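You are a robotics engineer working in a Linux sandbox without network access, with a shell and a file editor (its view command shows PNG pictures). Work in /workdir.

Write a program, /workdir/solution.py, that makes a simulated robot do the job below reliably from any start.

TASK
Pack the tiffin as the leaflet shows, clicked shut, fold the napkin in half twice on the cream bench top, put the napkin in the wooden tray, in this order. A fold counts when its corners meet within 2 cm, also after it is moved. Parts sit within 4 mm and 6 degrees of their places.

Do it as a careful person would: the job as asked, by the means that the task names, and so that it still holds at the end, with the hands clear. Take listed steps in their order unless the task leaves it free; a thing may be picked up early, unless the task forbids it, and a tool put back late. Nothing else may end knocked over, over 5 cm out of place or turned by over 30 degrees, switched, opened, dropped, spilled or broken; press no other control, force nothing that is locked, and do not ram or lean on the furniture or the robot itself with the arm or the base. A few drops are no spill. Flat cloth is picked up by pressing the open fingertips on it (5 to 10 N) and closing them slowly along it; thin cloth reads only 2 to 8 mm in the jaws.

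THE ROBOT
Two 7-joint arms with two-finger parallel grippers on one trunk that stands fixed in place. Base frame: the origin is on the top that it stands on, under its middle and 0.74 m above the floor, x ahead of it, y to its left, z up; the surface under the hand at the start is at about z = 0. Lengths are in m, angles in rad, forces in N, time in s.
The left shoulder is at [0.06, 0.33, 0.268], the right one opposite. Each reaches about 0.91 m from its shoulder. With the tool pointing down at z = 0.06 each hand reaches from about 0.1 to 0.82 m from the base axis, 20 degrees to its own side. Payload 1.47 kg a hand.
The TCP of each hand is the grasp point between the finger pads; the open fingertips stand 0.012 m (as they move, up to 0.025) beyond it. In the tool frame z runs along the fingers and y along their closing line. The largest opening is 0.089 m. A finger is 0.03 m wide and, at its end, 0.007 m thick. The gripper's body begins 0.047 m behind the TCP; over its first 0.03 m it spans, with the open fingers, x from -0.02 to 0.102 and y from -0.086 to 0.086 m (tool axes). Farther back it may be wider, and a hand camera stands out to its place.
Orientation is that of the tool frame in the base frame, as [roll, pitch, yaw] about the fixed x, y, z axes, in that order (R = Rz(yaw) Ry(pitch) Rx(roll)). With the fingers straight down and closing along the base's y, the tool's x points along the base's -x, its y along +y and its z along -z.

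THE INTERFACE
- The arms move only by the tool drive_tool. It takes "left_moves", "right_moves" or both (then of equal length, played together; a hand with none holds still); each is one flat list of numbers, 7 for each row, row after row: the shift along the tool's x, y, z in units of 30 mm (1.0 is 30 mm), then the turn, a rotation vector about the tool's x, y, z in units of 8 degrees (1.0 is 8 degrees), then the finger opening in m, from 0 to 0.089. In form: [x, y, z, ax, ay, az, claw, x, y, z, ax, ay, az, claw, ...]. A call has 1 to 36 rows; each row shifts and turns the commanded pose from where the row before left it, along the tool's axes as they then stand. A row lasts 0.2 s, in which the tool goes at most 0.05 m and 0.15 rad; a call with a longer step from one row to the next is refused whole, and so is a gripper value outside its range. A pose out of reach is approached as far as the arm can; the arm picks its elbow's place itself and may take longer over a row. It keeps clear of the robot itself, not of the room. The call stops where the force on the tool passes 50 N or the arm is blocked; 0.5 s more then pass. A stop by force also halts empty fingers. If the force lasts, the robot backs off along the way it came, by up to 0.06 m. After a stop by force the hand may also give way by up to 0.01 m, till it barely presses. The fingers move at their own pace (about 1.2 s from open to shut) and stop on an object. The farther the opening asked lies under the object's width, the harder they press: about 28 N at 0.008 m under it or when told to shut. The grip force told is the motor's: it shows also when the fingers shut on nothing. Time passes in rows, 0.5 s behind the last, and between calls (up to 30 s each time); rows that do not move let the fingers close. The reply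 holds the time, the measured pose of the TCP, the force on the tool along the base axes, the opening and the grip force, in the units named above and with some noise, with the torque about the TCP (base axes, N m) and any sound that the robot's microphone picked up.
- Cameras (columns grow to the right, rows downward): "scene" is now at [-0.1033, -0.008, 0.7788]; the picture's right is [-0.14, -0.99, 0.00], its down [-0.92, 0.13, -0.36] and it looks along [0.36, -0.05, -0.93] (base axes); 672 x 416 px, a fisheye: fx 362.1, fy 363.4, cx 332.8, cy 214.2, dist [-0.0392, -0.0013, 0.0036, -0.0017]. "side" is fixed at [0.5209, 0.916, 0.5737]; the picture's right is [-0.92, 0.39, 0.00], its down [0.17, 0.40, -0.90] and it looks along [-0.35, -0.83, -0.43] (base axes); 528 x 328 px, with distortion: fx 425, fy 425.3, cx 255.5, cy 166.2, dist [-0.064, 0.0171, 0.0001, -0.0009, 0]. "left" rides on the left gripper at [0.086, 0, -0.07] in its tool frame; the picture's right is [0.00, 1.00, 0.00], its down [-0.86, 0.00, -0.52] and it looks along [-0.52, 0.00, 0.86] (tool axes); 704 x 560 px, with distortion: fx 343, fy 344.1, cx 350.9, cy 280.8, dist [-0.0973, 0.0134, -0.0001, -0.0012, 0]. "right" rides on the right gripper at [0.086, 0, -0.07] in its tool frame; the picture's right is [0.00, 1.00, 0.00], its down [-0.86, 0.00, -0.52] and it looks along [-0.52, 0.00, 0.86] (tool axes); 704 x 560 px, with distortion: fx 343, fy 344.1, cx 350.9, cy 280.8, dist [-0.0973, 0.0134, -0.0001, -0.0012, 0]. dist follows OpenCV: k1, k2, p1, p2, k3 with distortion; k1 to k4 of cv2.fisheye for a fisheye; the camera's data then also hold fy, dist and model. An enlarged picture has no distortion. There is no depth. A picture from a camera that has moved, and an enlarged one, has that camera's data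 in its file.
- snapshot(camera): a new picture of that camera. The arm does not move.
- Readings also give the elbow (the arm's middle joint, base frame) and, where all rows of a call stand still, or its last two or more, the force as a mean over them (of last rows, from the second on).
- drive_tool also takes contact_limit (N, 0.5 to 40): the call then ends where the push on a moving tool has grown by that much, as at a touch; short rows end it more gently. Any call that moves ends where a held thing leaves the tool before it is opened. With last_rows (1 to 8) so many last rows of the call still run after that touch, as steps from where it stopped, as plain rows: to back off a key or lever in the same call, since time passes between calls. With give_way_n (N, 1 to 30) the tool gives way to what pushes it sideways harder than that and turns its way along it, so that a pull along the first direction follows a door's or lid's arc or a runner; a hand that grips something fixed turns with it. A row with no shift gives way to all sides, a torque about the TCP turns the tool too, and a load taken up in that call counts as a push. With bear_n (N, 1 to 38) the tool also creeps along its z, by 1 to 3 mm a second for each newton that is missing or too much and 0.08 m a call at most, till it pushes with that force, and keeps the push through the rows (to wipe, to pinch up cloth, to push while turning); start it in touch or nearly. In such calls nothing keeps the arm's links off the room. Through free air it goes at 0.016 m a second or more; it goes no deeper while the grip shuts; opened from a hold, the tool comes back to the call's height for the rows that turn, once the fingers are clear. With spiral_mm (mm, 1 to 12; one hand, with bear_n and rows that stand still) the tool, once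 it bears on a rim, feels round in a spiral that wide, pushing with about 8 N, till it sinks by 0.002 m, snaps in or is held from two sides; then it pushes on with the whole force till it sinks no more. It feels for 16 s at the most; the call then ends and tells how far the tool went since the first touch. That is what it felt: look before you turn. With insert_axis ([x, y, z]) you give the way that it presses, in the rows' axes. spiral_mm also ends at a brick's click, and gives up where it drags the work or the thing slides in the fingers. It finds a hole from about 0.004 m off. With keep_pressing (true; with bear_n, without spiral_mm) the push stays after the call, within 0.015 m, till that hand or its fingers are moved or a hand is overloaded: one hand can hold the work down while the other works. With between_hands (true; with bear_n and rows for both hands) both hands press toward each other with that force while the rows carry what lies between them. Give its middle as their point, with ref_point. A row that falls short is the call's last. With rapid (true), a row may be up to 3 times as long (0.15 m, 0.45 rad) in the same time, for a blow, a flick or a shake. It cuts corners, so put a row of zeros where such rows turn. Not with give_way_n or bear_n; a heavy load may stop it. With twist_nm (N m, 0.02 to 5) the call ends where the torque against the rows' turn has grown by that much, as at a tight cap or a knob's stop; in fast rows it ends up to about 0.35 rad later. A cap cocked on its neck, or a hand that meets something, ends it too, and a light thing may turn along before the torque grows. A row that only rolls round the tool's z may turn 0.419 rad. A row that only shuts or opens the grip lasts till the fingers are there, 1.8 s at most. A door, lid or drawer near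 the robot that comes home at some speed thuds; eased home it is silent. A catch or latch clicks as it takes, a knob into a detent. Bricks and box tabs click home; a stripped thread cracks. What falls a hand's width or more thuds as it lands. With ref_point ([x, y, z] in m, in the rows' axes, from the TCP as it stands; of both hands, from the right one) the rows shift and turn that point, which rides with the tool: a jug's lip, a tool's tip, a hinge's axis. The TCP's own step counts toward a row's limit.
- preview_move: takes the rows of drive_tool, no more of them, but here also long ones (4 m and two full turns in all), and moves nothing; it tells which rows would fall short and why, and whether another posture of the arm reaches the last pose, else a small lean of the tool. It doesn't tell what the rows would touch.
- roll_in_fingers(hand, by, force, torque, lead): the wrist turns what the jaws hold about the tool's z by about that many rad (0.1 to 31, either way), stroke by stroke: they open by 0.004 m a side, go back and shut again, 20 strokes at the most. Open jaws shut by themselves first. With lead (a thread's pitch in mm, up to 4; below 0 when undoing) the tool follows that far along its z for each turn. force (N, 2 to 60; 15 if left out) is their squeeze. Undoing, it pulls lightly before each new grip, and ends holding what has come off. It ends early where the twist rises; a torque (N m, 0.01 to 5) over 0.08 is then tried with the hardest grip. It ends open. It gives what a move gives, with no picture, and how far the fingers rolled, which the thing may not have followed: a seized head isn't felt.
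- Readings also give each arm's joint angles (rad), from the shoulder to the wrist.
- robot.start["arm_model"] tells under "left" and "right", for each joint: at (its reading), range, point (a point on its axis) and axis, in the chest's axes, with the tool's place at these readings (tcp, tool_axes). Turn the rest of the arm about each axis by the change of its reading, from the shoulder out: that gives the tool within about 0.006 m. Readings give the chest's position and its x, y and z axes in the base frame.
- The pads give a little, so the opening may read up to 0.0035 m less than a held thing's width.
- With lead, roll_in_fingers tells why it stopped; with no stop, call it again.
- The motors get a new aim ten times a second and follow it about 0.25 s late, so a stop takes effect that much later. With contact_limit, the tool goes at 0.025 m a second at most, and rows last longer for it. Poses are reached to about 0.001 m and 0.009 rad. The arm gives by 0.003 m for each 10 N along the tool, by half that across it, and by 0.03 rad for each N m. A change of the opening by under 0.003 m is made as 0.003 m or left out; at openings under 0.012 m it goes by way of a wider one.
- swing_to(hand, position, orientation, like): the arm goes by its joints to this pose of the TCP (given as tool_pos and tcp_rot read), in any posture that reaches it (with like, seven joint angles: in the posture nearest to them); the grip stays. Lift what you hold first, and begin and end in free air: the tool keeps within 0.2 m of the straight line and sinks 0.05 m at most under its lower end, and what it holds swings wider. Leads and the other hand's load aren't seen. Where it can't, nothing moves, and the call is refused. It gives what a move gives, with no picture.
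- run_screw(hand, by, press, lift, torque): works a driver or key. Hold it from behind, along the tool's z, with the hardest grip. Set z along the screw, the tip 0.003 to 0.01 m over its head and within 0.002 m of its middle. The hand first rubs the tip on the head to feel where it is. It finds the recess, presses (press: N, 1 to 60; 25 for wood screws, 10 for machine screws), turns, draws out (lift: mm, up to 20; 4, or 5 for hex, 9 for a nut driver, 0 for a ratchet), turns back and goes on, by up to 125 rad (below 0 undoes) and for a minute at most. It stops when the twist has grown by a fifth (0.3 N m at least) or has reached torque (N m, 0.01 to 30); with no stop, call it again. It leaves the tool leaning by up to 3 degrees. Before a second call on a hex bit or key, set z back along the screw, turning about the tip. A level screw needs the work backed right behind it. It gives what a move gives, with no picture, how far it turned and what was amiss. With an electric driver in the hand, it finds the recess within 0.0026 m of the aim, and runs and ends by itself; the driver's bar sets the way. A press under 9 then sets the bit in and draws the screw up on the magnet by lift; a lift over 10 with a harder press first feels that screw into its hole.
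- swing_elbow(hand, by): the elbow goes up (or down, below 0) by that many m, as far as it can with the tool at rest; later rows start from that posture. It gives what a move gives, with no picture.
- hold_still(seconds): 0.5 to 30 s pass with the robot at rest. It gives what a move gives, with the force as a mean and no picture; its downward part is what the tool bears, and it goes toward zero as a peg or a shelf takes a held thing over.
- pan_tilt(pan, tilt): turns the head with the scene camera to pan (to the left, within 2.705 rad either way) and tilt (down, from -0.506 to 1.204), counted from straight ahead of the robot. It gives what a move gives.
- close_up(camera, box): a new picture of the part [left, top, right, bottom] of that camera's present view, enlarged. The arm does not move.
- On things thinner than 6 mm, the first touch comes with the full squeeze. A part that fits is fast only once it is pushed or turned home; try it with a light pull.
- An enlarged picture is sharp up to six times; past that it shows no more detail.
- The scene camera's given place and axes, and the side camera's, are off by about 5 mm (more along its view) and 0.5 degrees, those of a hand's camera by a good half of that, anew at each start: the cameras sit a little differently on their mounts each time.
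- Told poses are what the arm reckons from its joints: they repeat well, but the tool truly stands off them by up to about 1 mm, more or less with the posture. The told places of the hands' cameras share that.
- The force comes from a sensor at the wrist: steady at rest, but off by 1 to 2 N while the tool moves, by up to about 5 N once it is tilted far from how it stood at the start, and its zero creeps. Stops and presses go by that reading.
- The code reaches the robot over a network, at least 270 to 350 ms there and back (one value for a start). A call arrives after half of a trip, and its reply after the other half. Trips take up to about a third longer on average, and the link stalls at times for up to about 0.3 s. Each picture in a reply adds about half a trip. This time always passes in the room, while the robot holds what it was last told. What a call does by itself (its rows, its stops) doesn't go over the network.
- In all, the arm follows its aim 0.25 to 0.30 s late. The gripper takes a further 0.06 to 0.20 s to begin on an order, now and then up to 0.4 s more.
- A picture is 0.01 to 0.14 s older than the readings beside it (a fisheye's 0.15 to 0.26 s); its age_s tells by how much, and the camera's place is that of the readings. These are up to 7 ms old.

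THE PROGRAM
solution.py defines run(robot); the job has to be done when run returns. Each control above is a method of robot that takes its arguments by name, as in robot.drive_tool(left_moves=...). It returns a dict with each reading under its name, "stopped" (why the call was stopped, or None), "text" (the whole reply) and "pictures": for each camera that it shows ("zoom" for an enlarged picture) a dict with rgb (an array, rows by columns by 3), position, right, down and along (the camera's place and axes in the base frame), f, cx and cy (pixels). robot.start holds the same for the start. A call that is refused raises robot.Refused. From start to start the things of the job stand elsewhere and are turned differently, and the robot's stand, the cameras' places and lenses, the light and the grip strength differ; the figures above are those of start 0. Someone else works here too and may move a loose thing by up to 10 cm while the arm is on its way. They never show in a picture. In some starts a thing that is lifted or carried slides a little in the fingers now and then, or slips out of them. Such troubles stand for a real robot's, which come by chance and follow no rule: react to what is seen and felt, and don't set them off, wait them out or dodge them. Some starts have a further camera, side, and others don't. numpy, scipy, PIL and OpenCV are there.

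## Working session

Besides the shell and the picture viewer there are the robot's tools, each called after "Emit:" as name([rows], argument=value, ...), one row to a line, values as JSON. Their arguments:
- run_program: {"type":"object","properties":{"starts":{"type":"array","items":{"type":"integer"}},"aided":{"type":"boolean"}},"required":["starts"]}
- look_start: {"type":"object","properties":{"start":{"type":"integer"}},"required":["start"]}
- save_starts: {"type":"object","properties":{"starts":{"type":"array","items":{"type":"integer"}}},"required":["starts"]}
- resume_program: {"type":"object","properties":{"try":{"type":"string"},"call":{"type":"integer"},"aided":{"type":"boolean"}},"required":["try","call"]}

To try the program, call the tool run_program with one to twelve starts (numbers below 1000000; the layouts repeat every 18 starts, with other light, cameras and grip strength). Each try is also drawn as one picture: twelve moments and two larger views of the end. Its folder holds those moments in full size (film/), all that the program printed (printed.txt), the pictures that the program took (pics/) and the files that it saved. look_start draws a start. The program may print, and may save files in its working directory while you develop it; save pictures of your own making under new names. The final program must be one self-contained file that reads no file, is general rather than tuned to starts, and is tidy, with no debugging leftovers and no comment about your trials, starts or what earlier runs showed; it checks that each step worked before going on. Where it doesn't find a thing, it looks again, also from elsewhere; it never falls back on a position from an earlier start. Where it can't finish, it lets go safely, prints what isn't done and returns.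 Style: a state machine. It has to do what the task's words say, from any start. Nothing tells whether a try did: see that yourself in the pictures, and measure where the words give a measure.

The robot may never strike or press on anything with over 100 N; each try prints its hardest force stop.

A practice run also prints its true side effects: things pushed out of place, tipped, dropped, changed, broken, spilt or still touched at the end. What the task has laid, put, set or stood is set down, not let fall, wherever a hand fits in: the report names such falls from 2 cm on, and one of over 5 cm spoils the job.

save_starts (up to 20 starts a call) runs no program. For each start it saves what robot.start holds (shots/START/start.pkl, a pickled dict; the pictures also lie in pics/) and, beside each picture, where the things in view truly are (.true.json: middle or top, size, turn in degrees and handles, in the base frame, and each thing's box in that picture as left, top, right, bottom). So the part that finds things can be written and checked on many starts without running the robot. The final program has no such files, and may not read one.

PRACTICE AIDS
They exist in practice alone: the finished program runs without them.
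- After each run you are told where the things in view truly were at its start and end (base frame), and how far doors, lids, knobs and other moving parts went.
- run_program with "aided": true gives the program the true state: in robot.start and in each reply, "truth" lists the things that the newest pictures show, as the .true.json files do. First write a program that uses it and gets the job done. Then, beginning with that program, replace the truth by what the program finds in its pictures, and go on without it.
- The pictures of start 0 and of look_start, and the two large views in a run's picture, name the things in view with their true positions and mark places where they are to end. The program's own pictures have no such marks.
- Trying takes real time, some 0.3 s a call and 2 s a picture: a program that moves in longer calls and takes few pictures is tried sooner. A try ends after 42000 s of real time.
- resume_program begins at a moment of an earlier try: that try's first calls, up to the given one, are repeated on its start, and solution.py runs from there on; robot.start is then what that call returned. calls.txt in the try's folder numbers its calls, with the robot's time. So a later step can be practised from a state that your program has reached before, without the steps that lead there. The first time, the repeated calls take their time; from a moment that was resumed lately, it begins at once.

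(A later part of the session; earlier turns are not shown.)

```bash
cd /workdir && wc -l src/*.py && cat src/10_base.py src/70_job.py
```

```text
   143 src/10_base.py
   289 src/20_see.py
    70 src/25_shapes.py
   478 src/30_move.py
    60 src/35_eyes.py
    96 src/40_find.py
   199 src/42_things.py
   148 src/45_gingham.py
   237 src/50_scout.py
   416 src/55_pack.py
   502 src/60_napkin.py
   156 src/70_job.py
  2794 total
"""Packs the tiffin, folds the napkin twice and puts it in the tray.

Every thing is found in the robot's own pictures by fitting a model of its
outline. Arm moves are planned against a model of the robot and of what was
seen. The job is a state machine; each state checks its result before the
next one starts. Lengths are in m, angles in rad, poses are 4 x 4 matrices.
"""
from contextlib import suppress
from dataclasses import dataclass, replace
from functools import cached_property, partial
from itertools import compress, islice, product

import cv2
import numpy as np
from scipy.spatial import KDTree
from scipy.spatial.transform import Rotation

DEG = np.pi / 180
X, Y, Z = np.eye(3)


class Setback(Exception):
    """A step did not work out and may be tried again."""


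class FellShort(Setback):
    """An arm did not get to where it was sent."""


class Cramped(Setback):
    """There is no room to do it where the things stand."""


class Slipped(Setback):
    """The held thing is no longer in the fingers."""


# ---------------------------------------------------------------- geometry
# These functions take single values or whole arrays of them.

def norm(vectors):
    return np.sqrt(np.einsum('...i,...i', vectors, vectors))


def unit(vectors):
    return vectors / (norm(vectors)[..., None] + 1e-12)


def vector(x, y, z=0.0):
    return np.stack(np.broadcast_arrays(x, y, z), -1).astype(float)


def towards(yaw):
    return vector(np.cos(yaw), np.sin(yaw))


def heading(direction):
    return np.arctan2(direction[..., 1], direction[..., 0])


def wrap(angle):
    return (angle + np.pi) % (2 * np.pi) - np.pi


def shift(offset):
    offset = np.asarray(offset, float)
    frame = np.tile(np.eye(4), offset.shape[:-1] + (1, 1))
    frame[..., :offset.shape[-1], 3] = offset
    return frame


def turn(axis, angle):
    cross = np.zeros(np.shape(axis)[:-1] + (4, 4))
    cross[..., [2, 0, 1], [1, 2, 0]], cross[..., [1, 2, 0], [2, 0, 1]] = axis, -axis
    angle = np.asarray(angle)[..., None, None]
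    return np.eye(4) + np.sin(angle) * cross + (1 - np.cos(angle)) * (cross @ cross)


def spin(rotation_vector):
    return turn(unit(rotation_vector), norm(rotation_vector))


def spin_of(frame):
    return Rotation.from_matrix(frame[..., :3, :3].reshape(-1, 3, 3)).as_rotvec().reshape(frame.shape[:-2] + (3,))


def pose(position, axes):
    frame = shift(position)
    frame[:3, :3] = axes
    return frame


def upright(position, yaw):
    return shift(position) @ turn(Z, yaw)


def place_of(frame):
    return frame[..., :3, 3].copy()


def yaw_of(frame):
    return heading(frame[..., :3, 0])


def turn_of(frame):
    return shift(-place_of(frame)) @ frame


def inverse(frame):
    return turn_of(frame).swapaxes(-1, -2) @ shift(-place_of(frame))


def apply(frame, points):
    points = np.asarray(points, float) @ frame[..., :3, :3].swapaxes(-1, -2)
    return points + (place_of(frame)[..., None, :] if points.ndim == frame.ndim else place_of(frame))


def raised(frame, height):
    return shift(vector(0, 0, height)) @ frame


def apart(first, second):
    return norm(place_of(first) - place_of(second))


def blend(first, last, share):
    step = inverse(first) @ last
    return first @ shift(share * place_of(step)) @ spin(share * spin_of(step))


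def pointing(yaw, pitch=0.0):
    """Fingers down, camera on the yaw side; with pitch the fingers lean to that side."""
    return turn(Z, yaw) @ turn(X, np.pi) @ turn(Y, pitch)


def finger_length(width):
    """How far the fingertips stand beyond the TCP at this opening."""
    return 0.0255 - 2.6 * (width - 0.018) ** 2


def by_tips(frame, width):
    """The tool pose that has the middle of its fingertips in this frame."""
    return frame @ shift(vector(0, 0, -finger_length(width)))


# ------------------------------------------------------- the state machine

class Job:
    """Each state is a method that is told how often it has failed, checks its work and gives the next state."""

    def __init__(self, robot):
        self.mover = Mover(robot)
        self.eyes = Eyes(self.mover)
        self.scout = Scout(self.mover, self.eyes)
        self.packer = Packer(self.mover, self.eyes, self.scout)
        self.folder = Folder(self.mover, self.eyes)
        self.waiting, self.cloth, self.spreads = list(PARTS), None, 0
        self.to_do = ['packing the tiffin', 'folding the napkin', 'putting the napkin in the tray']
        self.after_setback = {self.check_first_fold: self.first_fold, self.check_second_fold: self.first_fold,
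                              self.second_fold: self.check_first_fold, self.stow: self.check_second_fold,
                              self.check_tray: self.first_fold, self.make_room: self.pack}

    def survey(self, failures):
        self.scout.survey(failures)
        return self.uncover

    def uncover(self, failures):
        """Frees the carrier if the napkin lies on it."""
        for _ in range(5):
            self.scout.find_carrier_again(self.mover.left)
            self.cloth = KDTree(self.folder.inspect().cloth()[:, :2])
            if len(self.scout.covered(self.cloth)) < 3:
                return self.calibrate
            self.packer.move_carrier(self.cloth)
        raise Setback('the napkin stays on the carrier')

    def calibrate(self, failures):
        if failures:
            self.scout.find_carrier_again(self.mover.left)
        for arm, first in zip(self.mover.arms, (-120, -150)):
            self.scout.calibrate(arm, first + 35 * failures + np.array([0, 120, 240]))
        return self.find_parts

    def find_parts(self, failures):
        if SPOON.name not in self.scout.places:
            self.scout.find_spoon()
        self.scout.search(PARTS[-2::-1], turned=0.6 * failures)
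        return self.pack

    def pack(self, failures):
        self.packer.pack(self.waiting[0], failures)
        self.note('PACKED', self.waiting[0].name)
        self.waiting.pop(0)
        if self.waiting:
            return self.park if self.waiting == [SPOON] else self.pack
        self.to_do.pop(0)
        return self.first_fold

    def make_room(self, failures):
        """Moves the carrier, since the hands have found no way to bring the next part to it."""
        part = self.waiting[0]
        if part is SPOON:
            return self.park
        try:
            self.packer.move_carrier(self.cloth, place_of(self.scout.places[part.name]))
        finally:
            self.scout.forget(part)
        self.scout.find_carrier_again(self.mover.left)
        return self.pack

    def park(self, failures):
        """Moves the tiffin to the emptied board, which frees the bench top for the napkin."""
        if failures:
            self.scout.find_carrier_again(self.mover.left)
        self.packer.park()
        return self.pack

    def first_fold(self, failures):
        gingham = self.folder.inspect()
        pair = self.folder.flat_pair(gingham)
        if pair and failures < 2 and self.folder.first_fold(pair):
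            return self.check_first_fold
        self.spreads += 1
        if self.spreads > 14:
            raise Setback('the napkin does not come to lie flat')
        if self.spreads % 3 != 1 or not self.folder.draw_clear(gingham):
            self.folder.spread(gingham)
        return self.first_fold

    def check_first_fold(self, failures):
        self.folder.check_strip()
        return self.second_fold

    def second_fold(self, failures):
        if failures > 1:
            return self.first_fold
        self.folder.second_fold()
        return self.check_second_fold

    def check_second_fold(self, failures):
        self.folder.check_quarter(0)
        return self.stow

    def stow(self, failures):
        self.scout.find_tray(self.mover.right)
        tray = self.folder.face_tray()
        self.folder.check_quarter(0)
        self.folder.stow(tray, TIP_DEPTH + 0.003 * failures)
        return self.check_tray

    def check_tray(self, failures):
        tray = self.mover.room.tray
        for _ in range(3):
            x, y, _ = local(tray, self.folder.check_quarter(TRAY_FLOOR))
            extent = np.quantile(np.maximum(abs(x), abs(y)), 0.995)
            self.note('in tray', mm(extent))
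            if extent < TRAY_HALF - TRAY_WALL - 0.008:
                self.to_do.clear()
                return None
            self.folder.centre(tray)
        raise Setback('the napkin does not lie inside the tray')

    def recover(self, setback):
        """Sets down what the hands hold, opens them and draws them back."""
        with suppress(Setback):
            self.folder.let_down()
        for arm in self.mover.arms:
            with suppress(Setback):
                if len(arm.load) and not isinstance(setback, Slipped):
                    self.packer.put_back(arm)
            with suppress(Setback):
                if len(arm.load) or arm.pose[2, 3] < 0.2:
                    self.packer.let_go(arm)
                    self.packer.clear_off(arm)

    def run(self, state):
        failures, setbacks = {}, 0
        while state:
            self.note('STATE', state.__name__)
            try:
                following = state(failures.get(state, 0))
                state, failures = following, {**failures, state: 0}
            except Setback as setback:
                print(f'{state.__name__}: {setback}')
                self.note('SETBACK', state.__name__, setback)
                self.recover(setback)
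                failures[state], setbacks = failures.get(state, 0) + 1, setbacks + 1
                if failures[state] > 6 or setbacks > 40:
                    break
                state = self.make_room if isinstance(setback, Cramped) else self.after_setback.get(state, state)
        for arm in self.mover.arms:
            with suppress(Setback):
                self.mover.rest(arm)
        print('Not done: ' + ', '.join(self.to_do) if self.to_do else 'Done.')


def run(robot):
    job = Job(robot)
    job.run(job.survey)
```

```bash
cd /workdir && cat src/55_pack.py
```

```text
# ------------------------------------------------------ packing the tiffin

SPOON_LEAN = 9 * DEG
RELEASE = 0.005    # how much the fingers open to let go; there is little room for them inside a tin


def backed(frame, distance):
    return frame @ shift(-distance * Z)


def withdrawn(frame):
    """Straight up from this tool pose, or back along the fingers where they lie flatter."""
    return np.where(frame[..., 2:3, 2:3] < -0.9, raised(frame, 0.05), backed(frame, 0.05))


def downward(arm):
    """Straight down, in the tool's axes."""
    return (-arm.aim[2, :3]).tolist()


@dataclass
class Errand:
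    """A part to be brought to one of some poses: straight to a place beside that pose, or else carried level."""
    part: object
    hold: Hold
    goals: np.ndarray
    beside: np.ndarray = None
    height: float = None    # at which it is carried, if not over everything

    @property
    def level(self):
        return self.beside is None


class Packer:
    """Picks the parts up and seats them."""

    def __init__(self, mover, eyes, scout):
        self.mover, self.eyes, self.scout, self.room = mover, eyes, scout, mover.room
        self.held = self.origin = None
        self.tried, self.clicked, self.picks = {}, set(), []

    def overhead(self, frames, height=None):
        """The poses raised to this height, or else till they clear everything on the bench."""
        height = height or max(some[2] for tubes in self.room.tubes.values() for some in tubes) + 0.025
        return raised(frames, height - frames[..., 2, 3])

    def lifted(self, errand, place):
        return self.overhead(place, errand.height) if errand.level else raised(place, 0.05)

    def approach(self, errand, goals):
        """The part's last poses on the way to the goals."""
        if errand.level:
            return [self.overhead(goals, errand.height), goals]
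        return [goals @ shift(errand.beside), goals @ shift(errand.beside * Z), goals]

    def plan(self, errand, clearance=0.0):
        """The arm, the grasp and the posture to begin in, rather not as before; None if there is no way."""
        hold, place, ignore = errand.hold, self.scout.places[errand.part.name], [errand.part.name]
        picks, puts = place @ hold.grasps, errand.goals[:, None] @ hold.grasps
        opened = moved_balls(place @ shift(hold.entry) @ hold.grasps, hand_balls(hold.width + hold.slack))
        gaps = [self.room.gap(opened, ignore) * self.room.off_ground(opened),
                self.room.gap(moved_balls(puts, hand_balls(hold.width + RELEASE)), ignore)]
        merits = hold.merits + sum(np.where(gap > 0, np.minimum(gap, 0.012), -np.inf) for gap in gaps)
        merits = merits - 0.002 * abs(wrap(yaw_of(puts) - yaw_of(picks))) - 0.0005 * abs(yaw_of(picks))
        for pick in self.picks:
            merits -= 0.02 * np.exp(-apart(pick, picks) / 0.03 - norm(spin_of(inverse(pick) @ picks)))
        ranked = np.argsort(-merits, axis=None)[:np.isfinite(merits).sum()]
        for first in range(0, min(len(ranked), 1500), 300):
            goal, grasp = np.divmod(ranked[first:first + 300], len(picks))
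            carried = [self.lifted(errand, place), *self.approach(errand, errand.goals[goal])]
            way = [backed(picks[grasp], 0.08), picks[grasp], *(frames @ hold.grasps[grasp] for frames in carried),
                   withdrawn(puts[goal, grasp])]
            choice = self.mover.choose(way, hold.width + RELEASE, merits[goal, grasp], ignore, clearance)
            if choice:
                return choice[0], hold.grasps[grasp[choice[1]]], choice[2]
        return None

    def take(self, errand, plan=None):
        """Picks the part up in a way that suits the errand. Gives the arm."""
        mover, scout, part, width = self.mover, self.scout, errand.part, errand.hold.width
        plan = plan or self.plan(errand)
        if not plan:
            errand.hold.slack = 0.007
            plan = self.plan(errand)
        if not plan:
            raise Cramped(f'the hands find no way to move the {part.name}')
        arm, grasp, posture = plan
        self.picks.append(scout.places[part.name] @ grasp)
        self.note('plan', arm.name, round(yaw_of(scout.places[part.name] @ grasp) / DEG), np.round(posture, 1))
        mover.rest(mover.other(arm))
        mover.travel(arm, backed(scout.places[part.name] @ grasp, 0.08), posture)
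        mover.grip(arm, width + errand.hold.slack)
        mover.go(arm, backed(scout.confirm(arm, part) @ grasp, 0.04), step=0.02)
        place = scout.confirm(arm, part)
        entry = place @ shift(errand.hold.entry) @ grasp
        mover.go(arm, backed(entry, 0.04))
        mover.feel(arm, entry, 5, 0.004)
        if apart(arm.pose, entry) > 0.005:
            self.note('met', mm(place_of(inverse(entry) @ arm.pose)), np.round(arm.force, 1), mm(place_of(grasp))); self.eyes.look(arm.name)
            raise Setback(f'the fingers met something on the way to the {part.name}')
        if any(errand.hold.entry):
            mover.go(arm, shift(place_of(place @ grasp - entry)) @ arm.aim, step=0.002)
        mover.grip(arm, max(width - 0.009, 0))
        self.note('grip', arm.width, np.round(1000 * (place_of(arm.pose) - place_of(place @ grasp)), 1), np.round(arm.force, 1))
        if not max(width - 0.004, 0.001) < arm.width < width + 0.003:
            raise Setback(f'the fingers did not get the {part.name}')
        self.grasp(arm, part, place)
        self.origin = part, place
        scout.forget(part)
        mover.lift(arm, 0.02 if errand.level else 0.05, step=0.008)
        return arm

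    def grasp(self, arm, part, frame):
        self.held = inverse(arm.pose) @ frame
        arm.load = moved_balls(self.held, part.balls)

    def measure_held(self, arm, part):
        """Sees how the part sits in the fingers now."""
        frame = arm.pose @ self.held
        view = self.scout.picture_of(arm, part, frame)
        guesses = [Sighting(part.shape, raised(frame, -slid), part.loose, held=True)
                   for slid in ((0, 0.003, 0.006) if part.nests else (0,))]
        sighting, merit = best_fit([view], guesses, 0.004, lambda guess: -5 * apart(guess.pose, frame), 0.001)
        self.note('held', np.round(1000 * (place_of(sighting.pose) - place_of(frame)), 1), np.round(spin_of(sighting.pose @ inverse(frame)) / DEG, 1), round(float(merit), 2))
        if merit > 0.3:
            self.grasp(arm, part, sighting.pose)

    def skim(self, arm, goal, least=None):
        """Carries the part straight to the tool's goal, and no higher than the things on the bench call for."""
        loose = [self.room.tubes[part.name][0][2] for part in PARTS[:8] if part.name in self.scout.places]
        least = least or max(loose, default=0.025) + 0.01
        ends = np.array([arm.aim, goal]) @ self.held
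        way = np.array(in_pieces([self.overhead(ends, least) @ inverse(self.held)], 0.02, 0.12)[0])
        rises, balls = np.arange(0, 0.2, 0.01), np.vstack([hand_balls(arm.width), arm.load])
        needed = ((self.room.gap(moved_balls(raised(way[:, None], rises), balls)) < 0.012) * (rises + 0.01)).max(1)
        needed[-1] = ends[1, 2, 3] - least
        steps = np.arange(len(way))
        heights = (needed - 0.03 * np.maximum(abs(steps[:, None] - steps) - 1, 0)).max(1)
        self.note('skim', mm(least), mm(heights))
        self.mover.go(arm, *raised(way, heights), goal, step=0.025)

    def carry(self, arm, errand, low=False):
        """Brings the held part over the best goal that the arm can follow down. Gives its number."""
        mover, width = self.mover, arm.width + RELEASE
        way = [frames @ inverse(self.held) for frames in self.approach(errand, errand.goals)]
        start = self.lifted(errand, arm.aim @ self.held) @ inverse(self.held) if errand.level else arm.aim
        laden = errand.level or mover.plan(arm, [start, way[0]], width, posture=arm.joints)[0] > 0
        load, arm.load = arm.load, arm.load[:0]
        gaps = mover.plan(arm, [start] + way, width, posture=arm.joints)[0] * laden
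        arm.load = load
        merits = np.minimum(gaps, 0.012) - 0.002 * abs(wrap(yaw_of(way[0]) - yaw_of(arm.aim)))
        best = best_of(gaps, merits, f'the arm cannot bring the {errand.part.name} there')
        self.note('carry', errand.level, mm(gaps.max()))
        if errand.level:
            self.skim(arm, raised(way[-1][best], 0.025) if low else way[0][best], errand.height)
        else:
            mover.go(arm, way[0][best], step=0.025)
        return best

    def let_go(self, arm):
        self.mover.grip(arm, min(max(arm.width + RELEASE, 0.012), OPEN))
        arm.load, self.held = arm.load[:0], None
        self.mover.go(arm, withdrawn(arm.aim), step=0.012)

    def put_back(self, arm):
        """Sets the held part down where it was taken, or else on what lies below it."""
        part, place = self.origin
        way = self.overhead(arm.aim @ self.held), self.overhead(place), raised(place, 0.05)
        try:
            self.mover.go(arm, *(frame @ inverse(self.held) for frame in way), step=0.018)
            self.scout.record(part, place)
        finally:
            self.mover.feel(arm, raised(arm.aim, -(arm.aim @ self.held)[2, 3] - 0.005), 4, 0.005)

    def set_down(self, errand, plan=None):
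        """Moves the part to one of the errand's goals on the board. Gives that pose."""
        arm = self.take(errand, plan)
        goal = errand.goals[self.carry(arm, errand, low=True)]
        self.measure_held(arm, errand.part)
        self.mover.go(arm, raised(goal, 0.015) @ inverse(self.held), step=0.015)
        self.mover.feel(arm, raised(goal, -0.004) @ inverse(self.held), 3)
        self.note('down', mm(place_of(arm.pose @ self.held) - place_of(goal)))
        self.let_go(arm)
        return goal

    def on_board(self, yaws):
        x, y, yaw = choices((0.05, 0.1, 0), (-0.05, 0.03), yaws)
        return self.room.board @ upright(vector(x, y, BOARD_TOP), yaw)

    def stand_handle(self):
        """Lays the handle on the board; from there, sets it down so steeply that it tips onto its bar."""
        errands = [Errand(HANDLE, HANDLE.by_end(), self.on_board(yaws) @ LYING)
                   for yaws in (np.array([90, 60, 120]) * DEG, ROUND)]
        if self.room.on_ground(place_of(self.scout.places['handle']))[2]:
            steep = self.on_board(ROUND[::2]) @ shift(0.004 * Z) @ turn(X, 25 * DEG)
            errands.insert(0, Errand(HANDLE, HANDLE.by_legs(), steep, vector(0, 0.02, 0.04)))
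        for errand in errands:
            plan = self.plan(errand)
            if plan:
                break
        self.scout.search([HANDLE], place_of(self.set_down(errand, plan)))

    def seats(self, part):
        middle = part.seat.copy()
        if part.base in self.scout.seated:
            middle[:2] = self.scout.seated[part.base][:2, 3]
        return upright(middle, part.symmetry)

    def errand(self, part):
        hold = replace(part.hold(), slack=0.008) if part.name in self.tried else part.hold()
        return Errand(part, hold, self.scout.carrier @ self.seats(part), part.beside)

    def line_up(self, arm, part):
        """Brings the held part over its seat, as both are seen now. Gives the seat."""
        mover, scout = self.mover, self.scout
        for _ in range(3):
            errand = self.errand(part)
            seat = self.tried[part.name] = self.seats(part)[self.carry(arm, errand)]
            if errand.level:
                mover.go(arm, arm.aim @ shift(-0.04 * X))
            if scout.check_carrier(arm):
                scout.sight_slot(arm) if part is SPOON else self.measure_held(arm, part)
                way = self.approach(errand, scout.carrier @ seat)[:-1]
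                mover.go(arm, *[frame @ inverse(self.held) for frame in way], step=0.015)
                return seat
            mover.lift(arm, 0.1)
            scout.seek_carrier([self.eyes.look(arm.name)], *(place_of(scout.carrier) + side for side in (-0.2, 0.2)))
        raise Setback('the carrier is not to be seen')

    def sight_base(self, arm, part, goal):
        """The part's goal, set right by a close look at what it goes on."""
        base = NAMED[part.base]
        guess = raised(goal, base.seat[2] - part.seat[2])
        self.mover.go(arm, raised(goal, 0.035 if part.is_lid else 0.06) @ inverse(self.held), step=0.015)
        frame = self.scout.match(base, [self.scout.picture_of(arm, base, guess)], [guess], 0.006)
        self.measure_held(arm, part)
        self.note('confirm', base, frame, self.scout.last, None if frame is None else np.round(1000 * (place_of(frame) - place_of(goal)), 1))
        return goal if frame is None else shift((place_of(frame) - place_of(goal))[:2]) @ goal

    def lower(self, arm, part, goal, searching):
        """Lowers the tool to the goal, and may feel round for the fit on a rim. Tells whether it got there."""
        mover, over = self.mover, 0.014
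        off = lambda: np.round(1000 * (place_of(arm.pose) - place_of(goal)), 1)
        if not mover.feel(arm, raised(goal, over), 6, 0.005):
            self.note('hover', off())
            mover.line_up(arm, goal)
            mover.feel(arm, raised(arm.aim, -over - 0.004), 4)
        self.note('touch', off(), np.round(arm.force, 1), mover.heard)
        if arm.pose[2, 3] > goal[2, 3] + over + 0.005:
            raise Setback(f'the {part.name} met something on its way down')
        for search in ({}, {'spiral_mm': 3}, {'spiral_mm': 6}) if searching else ({},):
            if arm.pose[2, 3] > goal[2, 3] + 0.0025:
                mover.rows({arm: [(arm.aim, arm.opening)] * 5}, bear_n=5, insert_axis=downward(arm), **search)
                self.note('borne', search, off(), np.round(arm.force, 1), mover.heard)
        if arm.pose[2, 3] > goal[2, 3] + (0.004 if searching else 0.0025):
            return False
        if part.is_lid and norm(place_of(arm.pose - goal)[:2]) > 0.0015:
            mover.go(arm, raised(goal, 0.002), step=0.001)
            self.note('centred', off())
        return True

    def thread(self, arm, seat):
        """Slides one corner of the leaning spoon into the slot, and the rest after it."""
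        mover, lean = self.mover, np.sign((seat @ inverse(self.held))[:3, 2] @ seat[:3, 1]) * SPOON_LEAN

        def tool(across, along, height, share=1.0):
            offset = vector(across, along * np.sign(lean), height)
            return seat @ shift(offset) @ turn(X, share * lean) @ inverse(self.held)

        mouth = SLOT_TOP - SPOON.seat[2]
        off = lambda: (np.round(1000 * place_of(inverse(seat) @ arm.pose @ self.held), 1), np.round(arm.force, 1))
        for reach, span in ((0.002, 0.0025), (0.0035, 0.0025), (0.002, 0.006), (0.005, 0.004)):
            mover.go(arm, tool(-reach, span, mouth + 0.013), step=0.01)
            mover.line_up(arm, arm.aim)
            push = max(1.0, float(arm.force[2]) + 3)
            mover.feel(arm, shift(-0.017 * Z) @ arm.aim, 2.5, 0.0015)
            self.note('touch', *off(), round(np.arccos(-arm.pose[2, 2]) / DEG), push)
            start, first = arm.aim, tool(-reach, span, 0)
            sweep = [(-reach, span)] * 7 + [(across, span) for across in np.linspace(-reach, reach + 0.0015, 11)]
            sweep += [(reach + 0.0005, along) for along in np.linspace(span, 0.0005 - span, 8)]
            mover.rows({arm: [(shift(place_of(tool(*point, 0) - first)) @ start, arm.opening) for point in sweep]},
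                       bear_n=push, insert_axis=downward(arm))
            self.note('swept', *off())
            tip = place_of(inverse(seat) @ arm.aim @ self.held)
            mover.go(arm, tool(tip[0], 0, tip[2], 0), step=0.002)
            self.note('upright', *off())
            bottom = shift(-(tip[2] + 0.002) * Z) @ arm.aim
            mover.feel(arm, bottom, 6, 0.003)
            self.note('in', *off())
            if 0.007 < apart(arm.pose, bottom) < mouth - 0.005:
                mover.feel(arm, bottom, 15, 0.002)
                self.note('in', *off())
            if (inverse(seat) @ arm.pose @ self.held)[2, 3] < 0.016:
                return True
            mover.lift(arm, 0.02, step=0.005)
        raise Setback('the spoon does not go into its slot')

    def touch_top(self, arm, lid, frame):
        """Sets the lowest edge of the fingertips on the middle of the lid."""
        self.mover.grip(arm, 0.014)
        edge = shift(np.clip(arm.aim[2, 0] / 10, -0.006, 0.006) * X)
        top = by_tips(shift(apply(frame, lid.height * Z)) @ turn_of(arm.aim) @ edge, 0.014)
        self.mover.go(arm, raised(top, 0.008), step=0.015)
        self.mover.line_up(arm, top)
        self.mover.feel(arm, raised(arm.aim, -0.013), 3)
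        self.note('top', np.round(1000 * (place_of(arm.pose) - place_of(top)), 1))

    def clear_off(self, arm):
        """Raises the empty hand, whose fingertips may have borne on something."""
        with suppress(Slipped):
            self.mover.lift(arm, 0.01, step=0.005)
        self.mover.lift(arm, max(self.overhead(arm.aim)[2, 3] - arm.aim[2, 3], 0.005))

    def centre_pickle(self, arm, lid):
        """Slides the pickle pot, which stands loose, to the middle by the fingertips on its lid."""
        for _ in range(3):
            frame, step = self.scout.pickle_astray(arm)
            self.note('astray', np.round(1000 * step, 1))
            if norm(step) < 0.0016:
                return
            self.touch_top(arm, lid, frame)
            slide = [(shift(share * step) @ arm.aim, arm.opening) for share in (0, 0, 0, 0, 0.25, 0.5, 0.75, 1, 1, 1)]
            self.mover.rows({arm: slide}, bear_n=4, insert_axis=downward(arm))
            self.clear_off(arm)

    def pack(self, part, failures):
        """Takes the part to its seat, and sees that it sits there."""
        mover, scout = self.mover, self.scout
        if part.name in self.tried and (part.name not in scout.places or part.name in self.clicked):
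            scout.forget(part)
            scout.find_carrier_again(mover.left)
            if scout.check_seat(mover.left, part, self.tried[part.name], part.name in self.clicked or not part.clicks):
                return
            if part.name in self.clicked:
                raise Setback(f'the {part.name} clicked, but is not seen in its place')
        if part.name not in scout.places:
            scout.find_spoon() if part is SPOON else scout.search([part])
        for _ in range(4):
            if part is HANDLE and scout.places[part.name][2, 2] < 0.9:
                self.stand_handle()
        arm = self.take(self.errand(part))
        seat = self.line_up(arm, part)
        goal = self.sight_base(arm, part, scout.carrier @ seat) if part.base else scout.carrier @ seat
        if part is SPOON:
            home = self.thread(arm, goal)
        else:
            searching = failures > 1 if part.nests else part.name != 'pickle pot'
            home = self.lower(arm, part, goal @ inverse(self.held), searching)
        if part is HANDLE:
            home = mover.push(arm)
        goal = arm.pose @ self.held
        self.let_go(arm)
        if home and part.is_lid:
            self.touch_top(arm, part, goal)
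            home = mover.push(arm)
        if home and part.clicks:
            self.clicked.add(part.name)
        self.clear_off(arm)
        if home and part.name == 'pickle lid':
            self.centre_pickle(arm, part)
        if not scout.check_seat(arm, part, seat, home):
            raise Setback(f'the {part.name} does not sit in its place')

    def move_carrier(self, cloth, *others):
        """Slides the carrier by a post till it is clear of the cloth, the left shoulder and the other points."""
        mover, start = self.mover, self.scout.carrier
        x, y, yaw = choices(np.arange(0.22, 0.4, 0.01), np.arange(-0.1, 0.1, 0.01), np.arange(-90, 91, 15) * DEG)
        sites = upright(vector(x, start[1, 3] + y), yaw_of(start) + yaw)
        points, passed = apply(sites, FOOTPRINT), apply(blend(start, sites, 0.5), FOOTPRINT)
        room = np.min([self.room.free_top(points, ['carrier']), self.room.free_top(passed, ['carrier']) + 0.006,
                       cloth.query(points[..., :2])[0] - 0.006], axis=(0, 2))
        merits = 5 * np.minimum(room, 0.016) + 20 * np.minimum(room, 0.008) - apart(sites, start) - 0.04 * abs(yaw)
        for point, enough in (mover.left.shoulder, 0.21), *product(others, [0.11]):
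            merits += 2 * np.minimum(norm((points - point)[..., :2]).min(1), enough)
        site, post, side = choices(np.argsort(-merits)[:20], (0, 1), np.array([90, -90, 60, -60, 120, -120]) * DEG)
        grasps = by_tips(shift(POSTS[post] + (POST_SHOULDER - 0.016) * Z) @ pointing(side), 2 * POST_RADIUS)
        way = [raised(start @ grasps, 0.07), start @ grasps, sites[site] @ grasps, raised(sites[site] @ grasps, 0.07)]
        choice = mover.choose(way, 0.04, merits[site] + 0.02 * abs(np.sin(side)), ['carrier'])
        if not choice:
            raise Setback('the hands find no way to move the carrier')
        arm, best, posture = choice
        above, pick, put, _ = (frames[best] for frames in way)
        self.note('draw', arm.name, mm(place_of(sites[site[best]] - start)), round(yaw[site[best]] / DEG), mm(room[site[best]]))
        mover.rest(mover.other(arm))
        mover.travel(arm, above, posture)
        mover.grip(arm, 0.04)
        if not self.scout.check_carrier(arm) or mover.feel(arm, pick, 5, 0.005):
            raise Setback('the carrier is no longer where it was')
        mover.grip(arm, 0)
        self.note('grip', arm.width)
        if arm.width > POST_RADIUS:
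            mover.go(arm, raised(pick, 0.002), raised(put, 0.002), put, step=0.008)
            self.scout.record_carrier(sites[site[best]])
        mover.grip(arm, 0.03)
        mover.lift(arm, 0.07)

    def park(self):
        """Carries the tiffin to the board, turned so that a hand can put the spoon in."""
        scout, start, seat = self.scout, self.scout.carrier, self.scout.seated['handle']
        x, y, yaw = choices((0.07, 0.02), (0.04, -0.01), ROUND)
        sites = self.room.board @ upright(vector(x, y, BOARD_TOP), yaw)
        turns = [abs(wrap(yaw_of(sites) - yaw)) for yaw in (yaw_of(scout.places['spoon']) + np.pi, yaw_of(start))]
        for site in sites[np.argsort(turns[0] + 0.3 * turns[1] - 15 * (x + y))]:
            scout.record_carrier(site)
            suits = self.plan(self.errand(SPOON), 0.001)
            scout.record_carrier(start)
            scout.record(TIFFIN, start @ seat)
            errand = Errand(TIFFIN, TIFFIN.hold(), site[None] @ seat, height=POST_SHOULDER + 0.03)
            plan = suits and self.plan(errand)
            if plan:
                self.note('site', mm(place_of(site)), round(yaw_of(site) / DEG))
                return scout.record_carrier(self.set_down(errand, plan) @ inverse(seat))
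        raise Setback('the hands find no way to move the tiffin')
```

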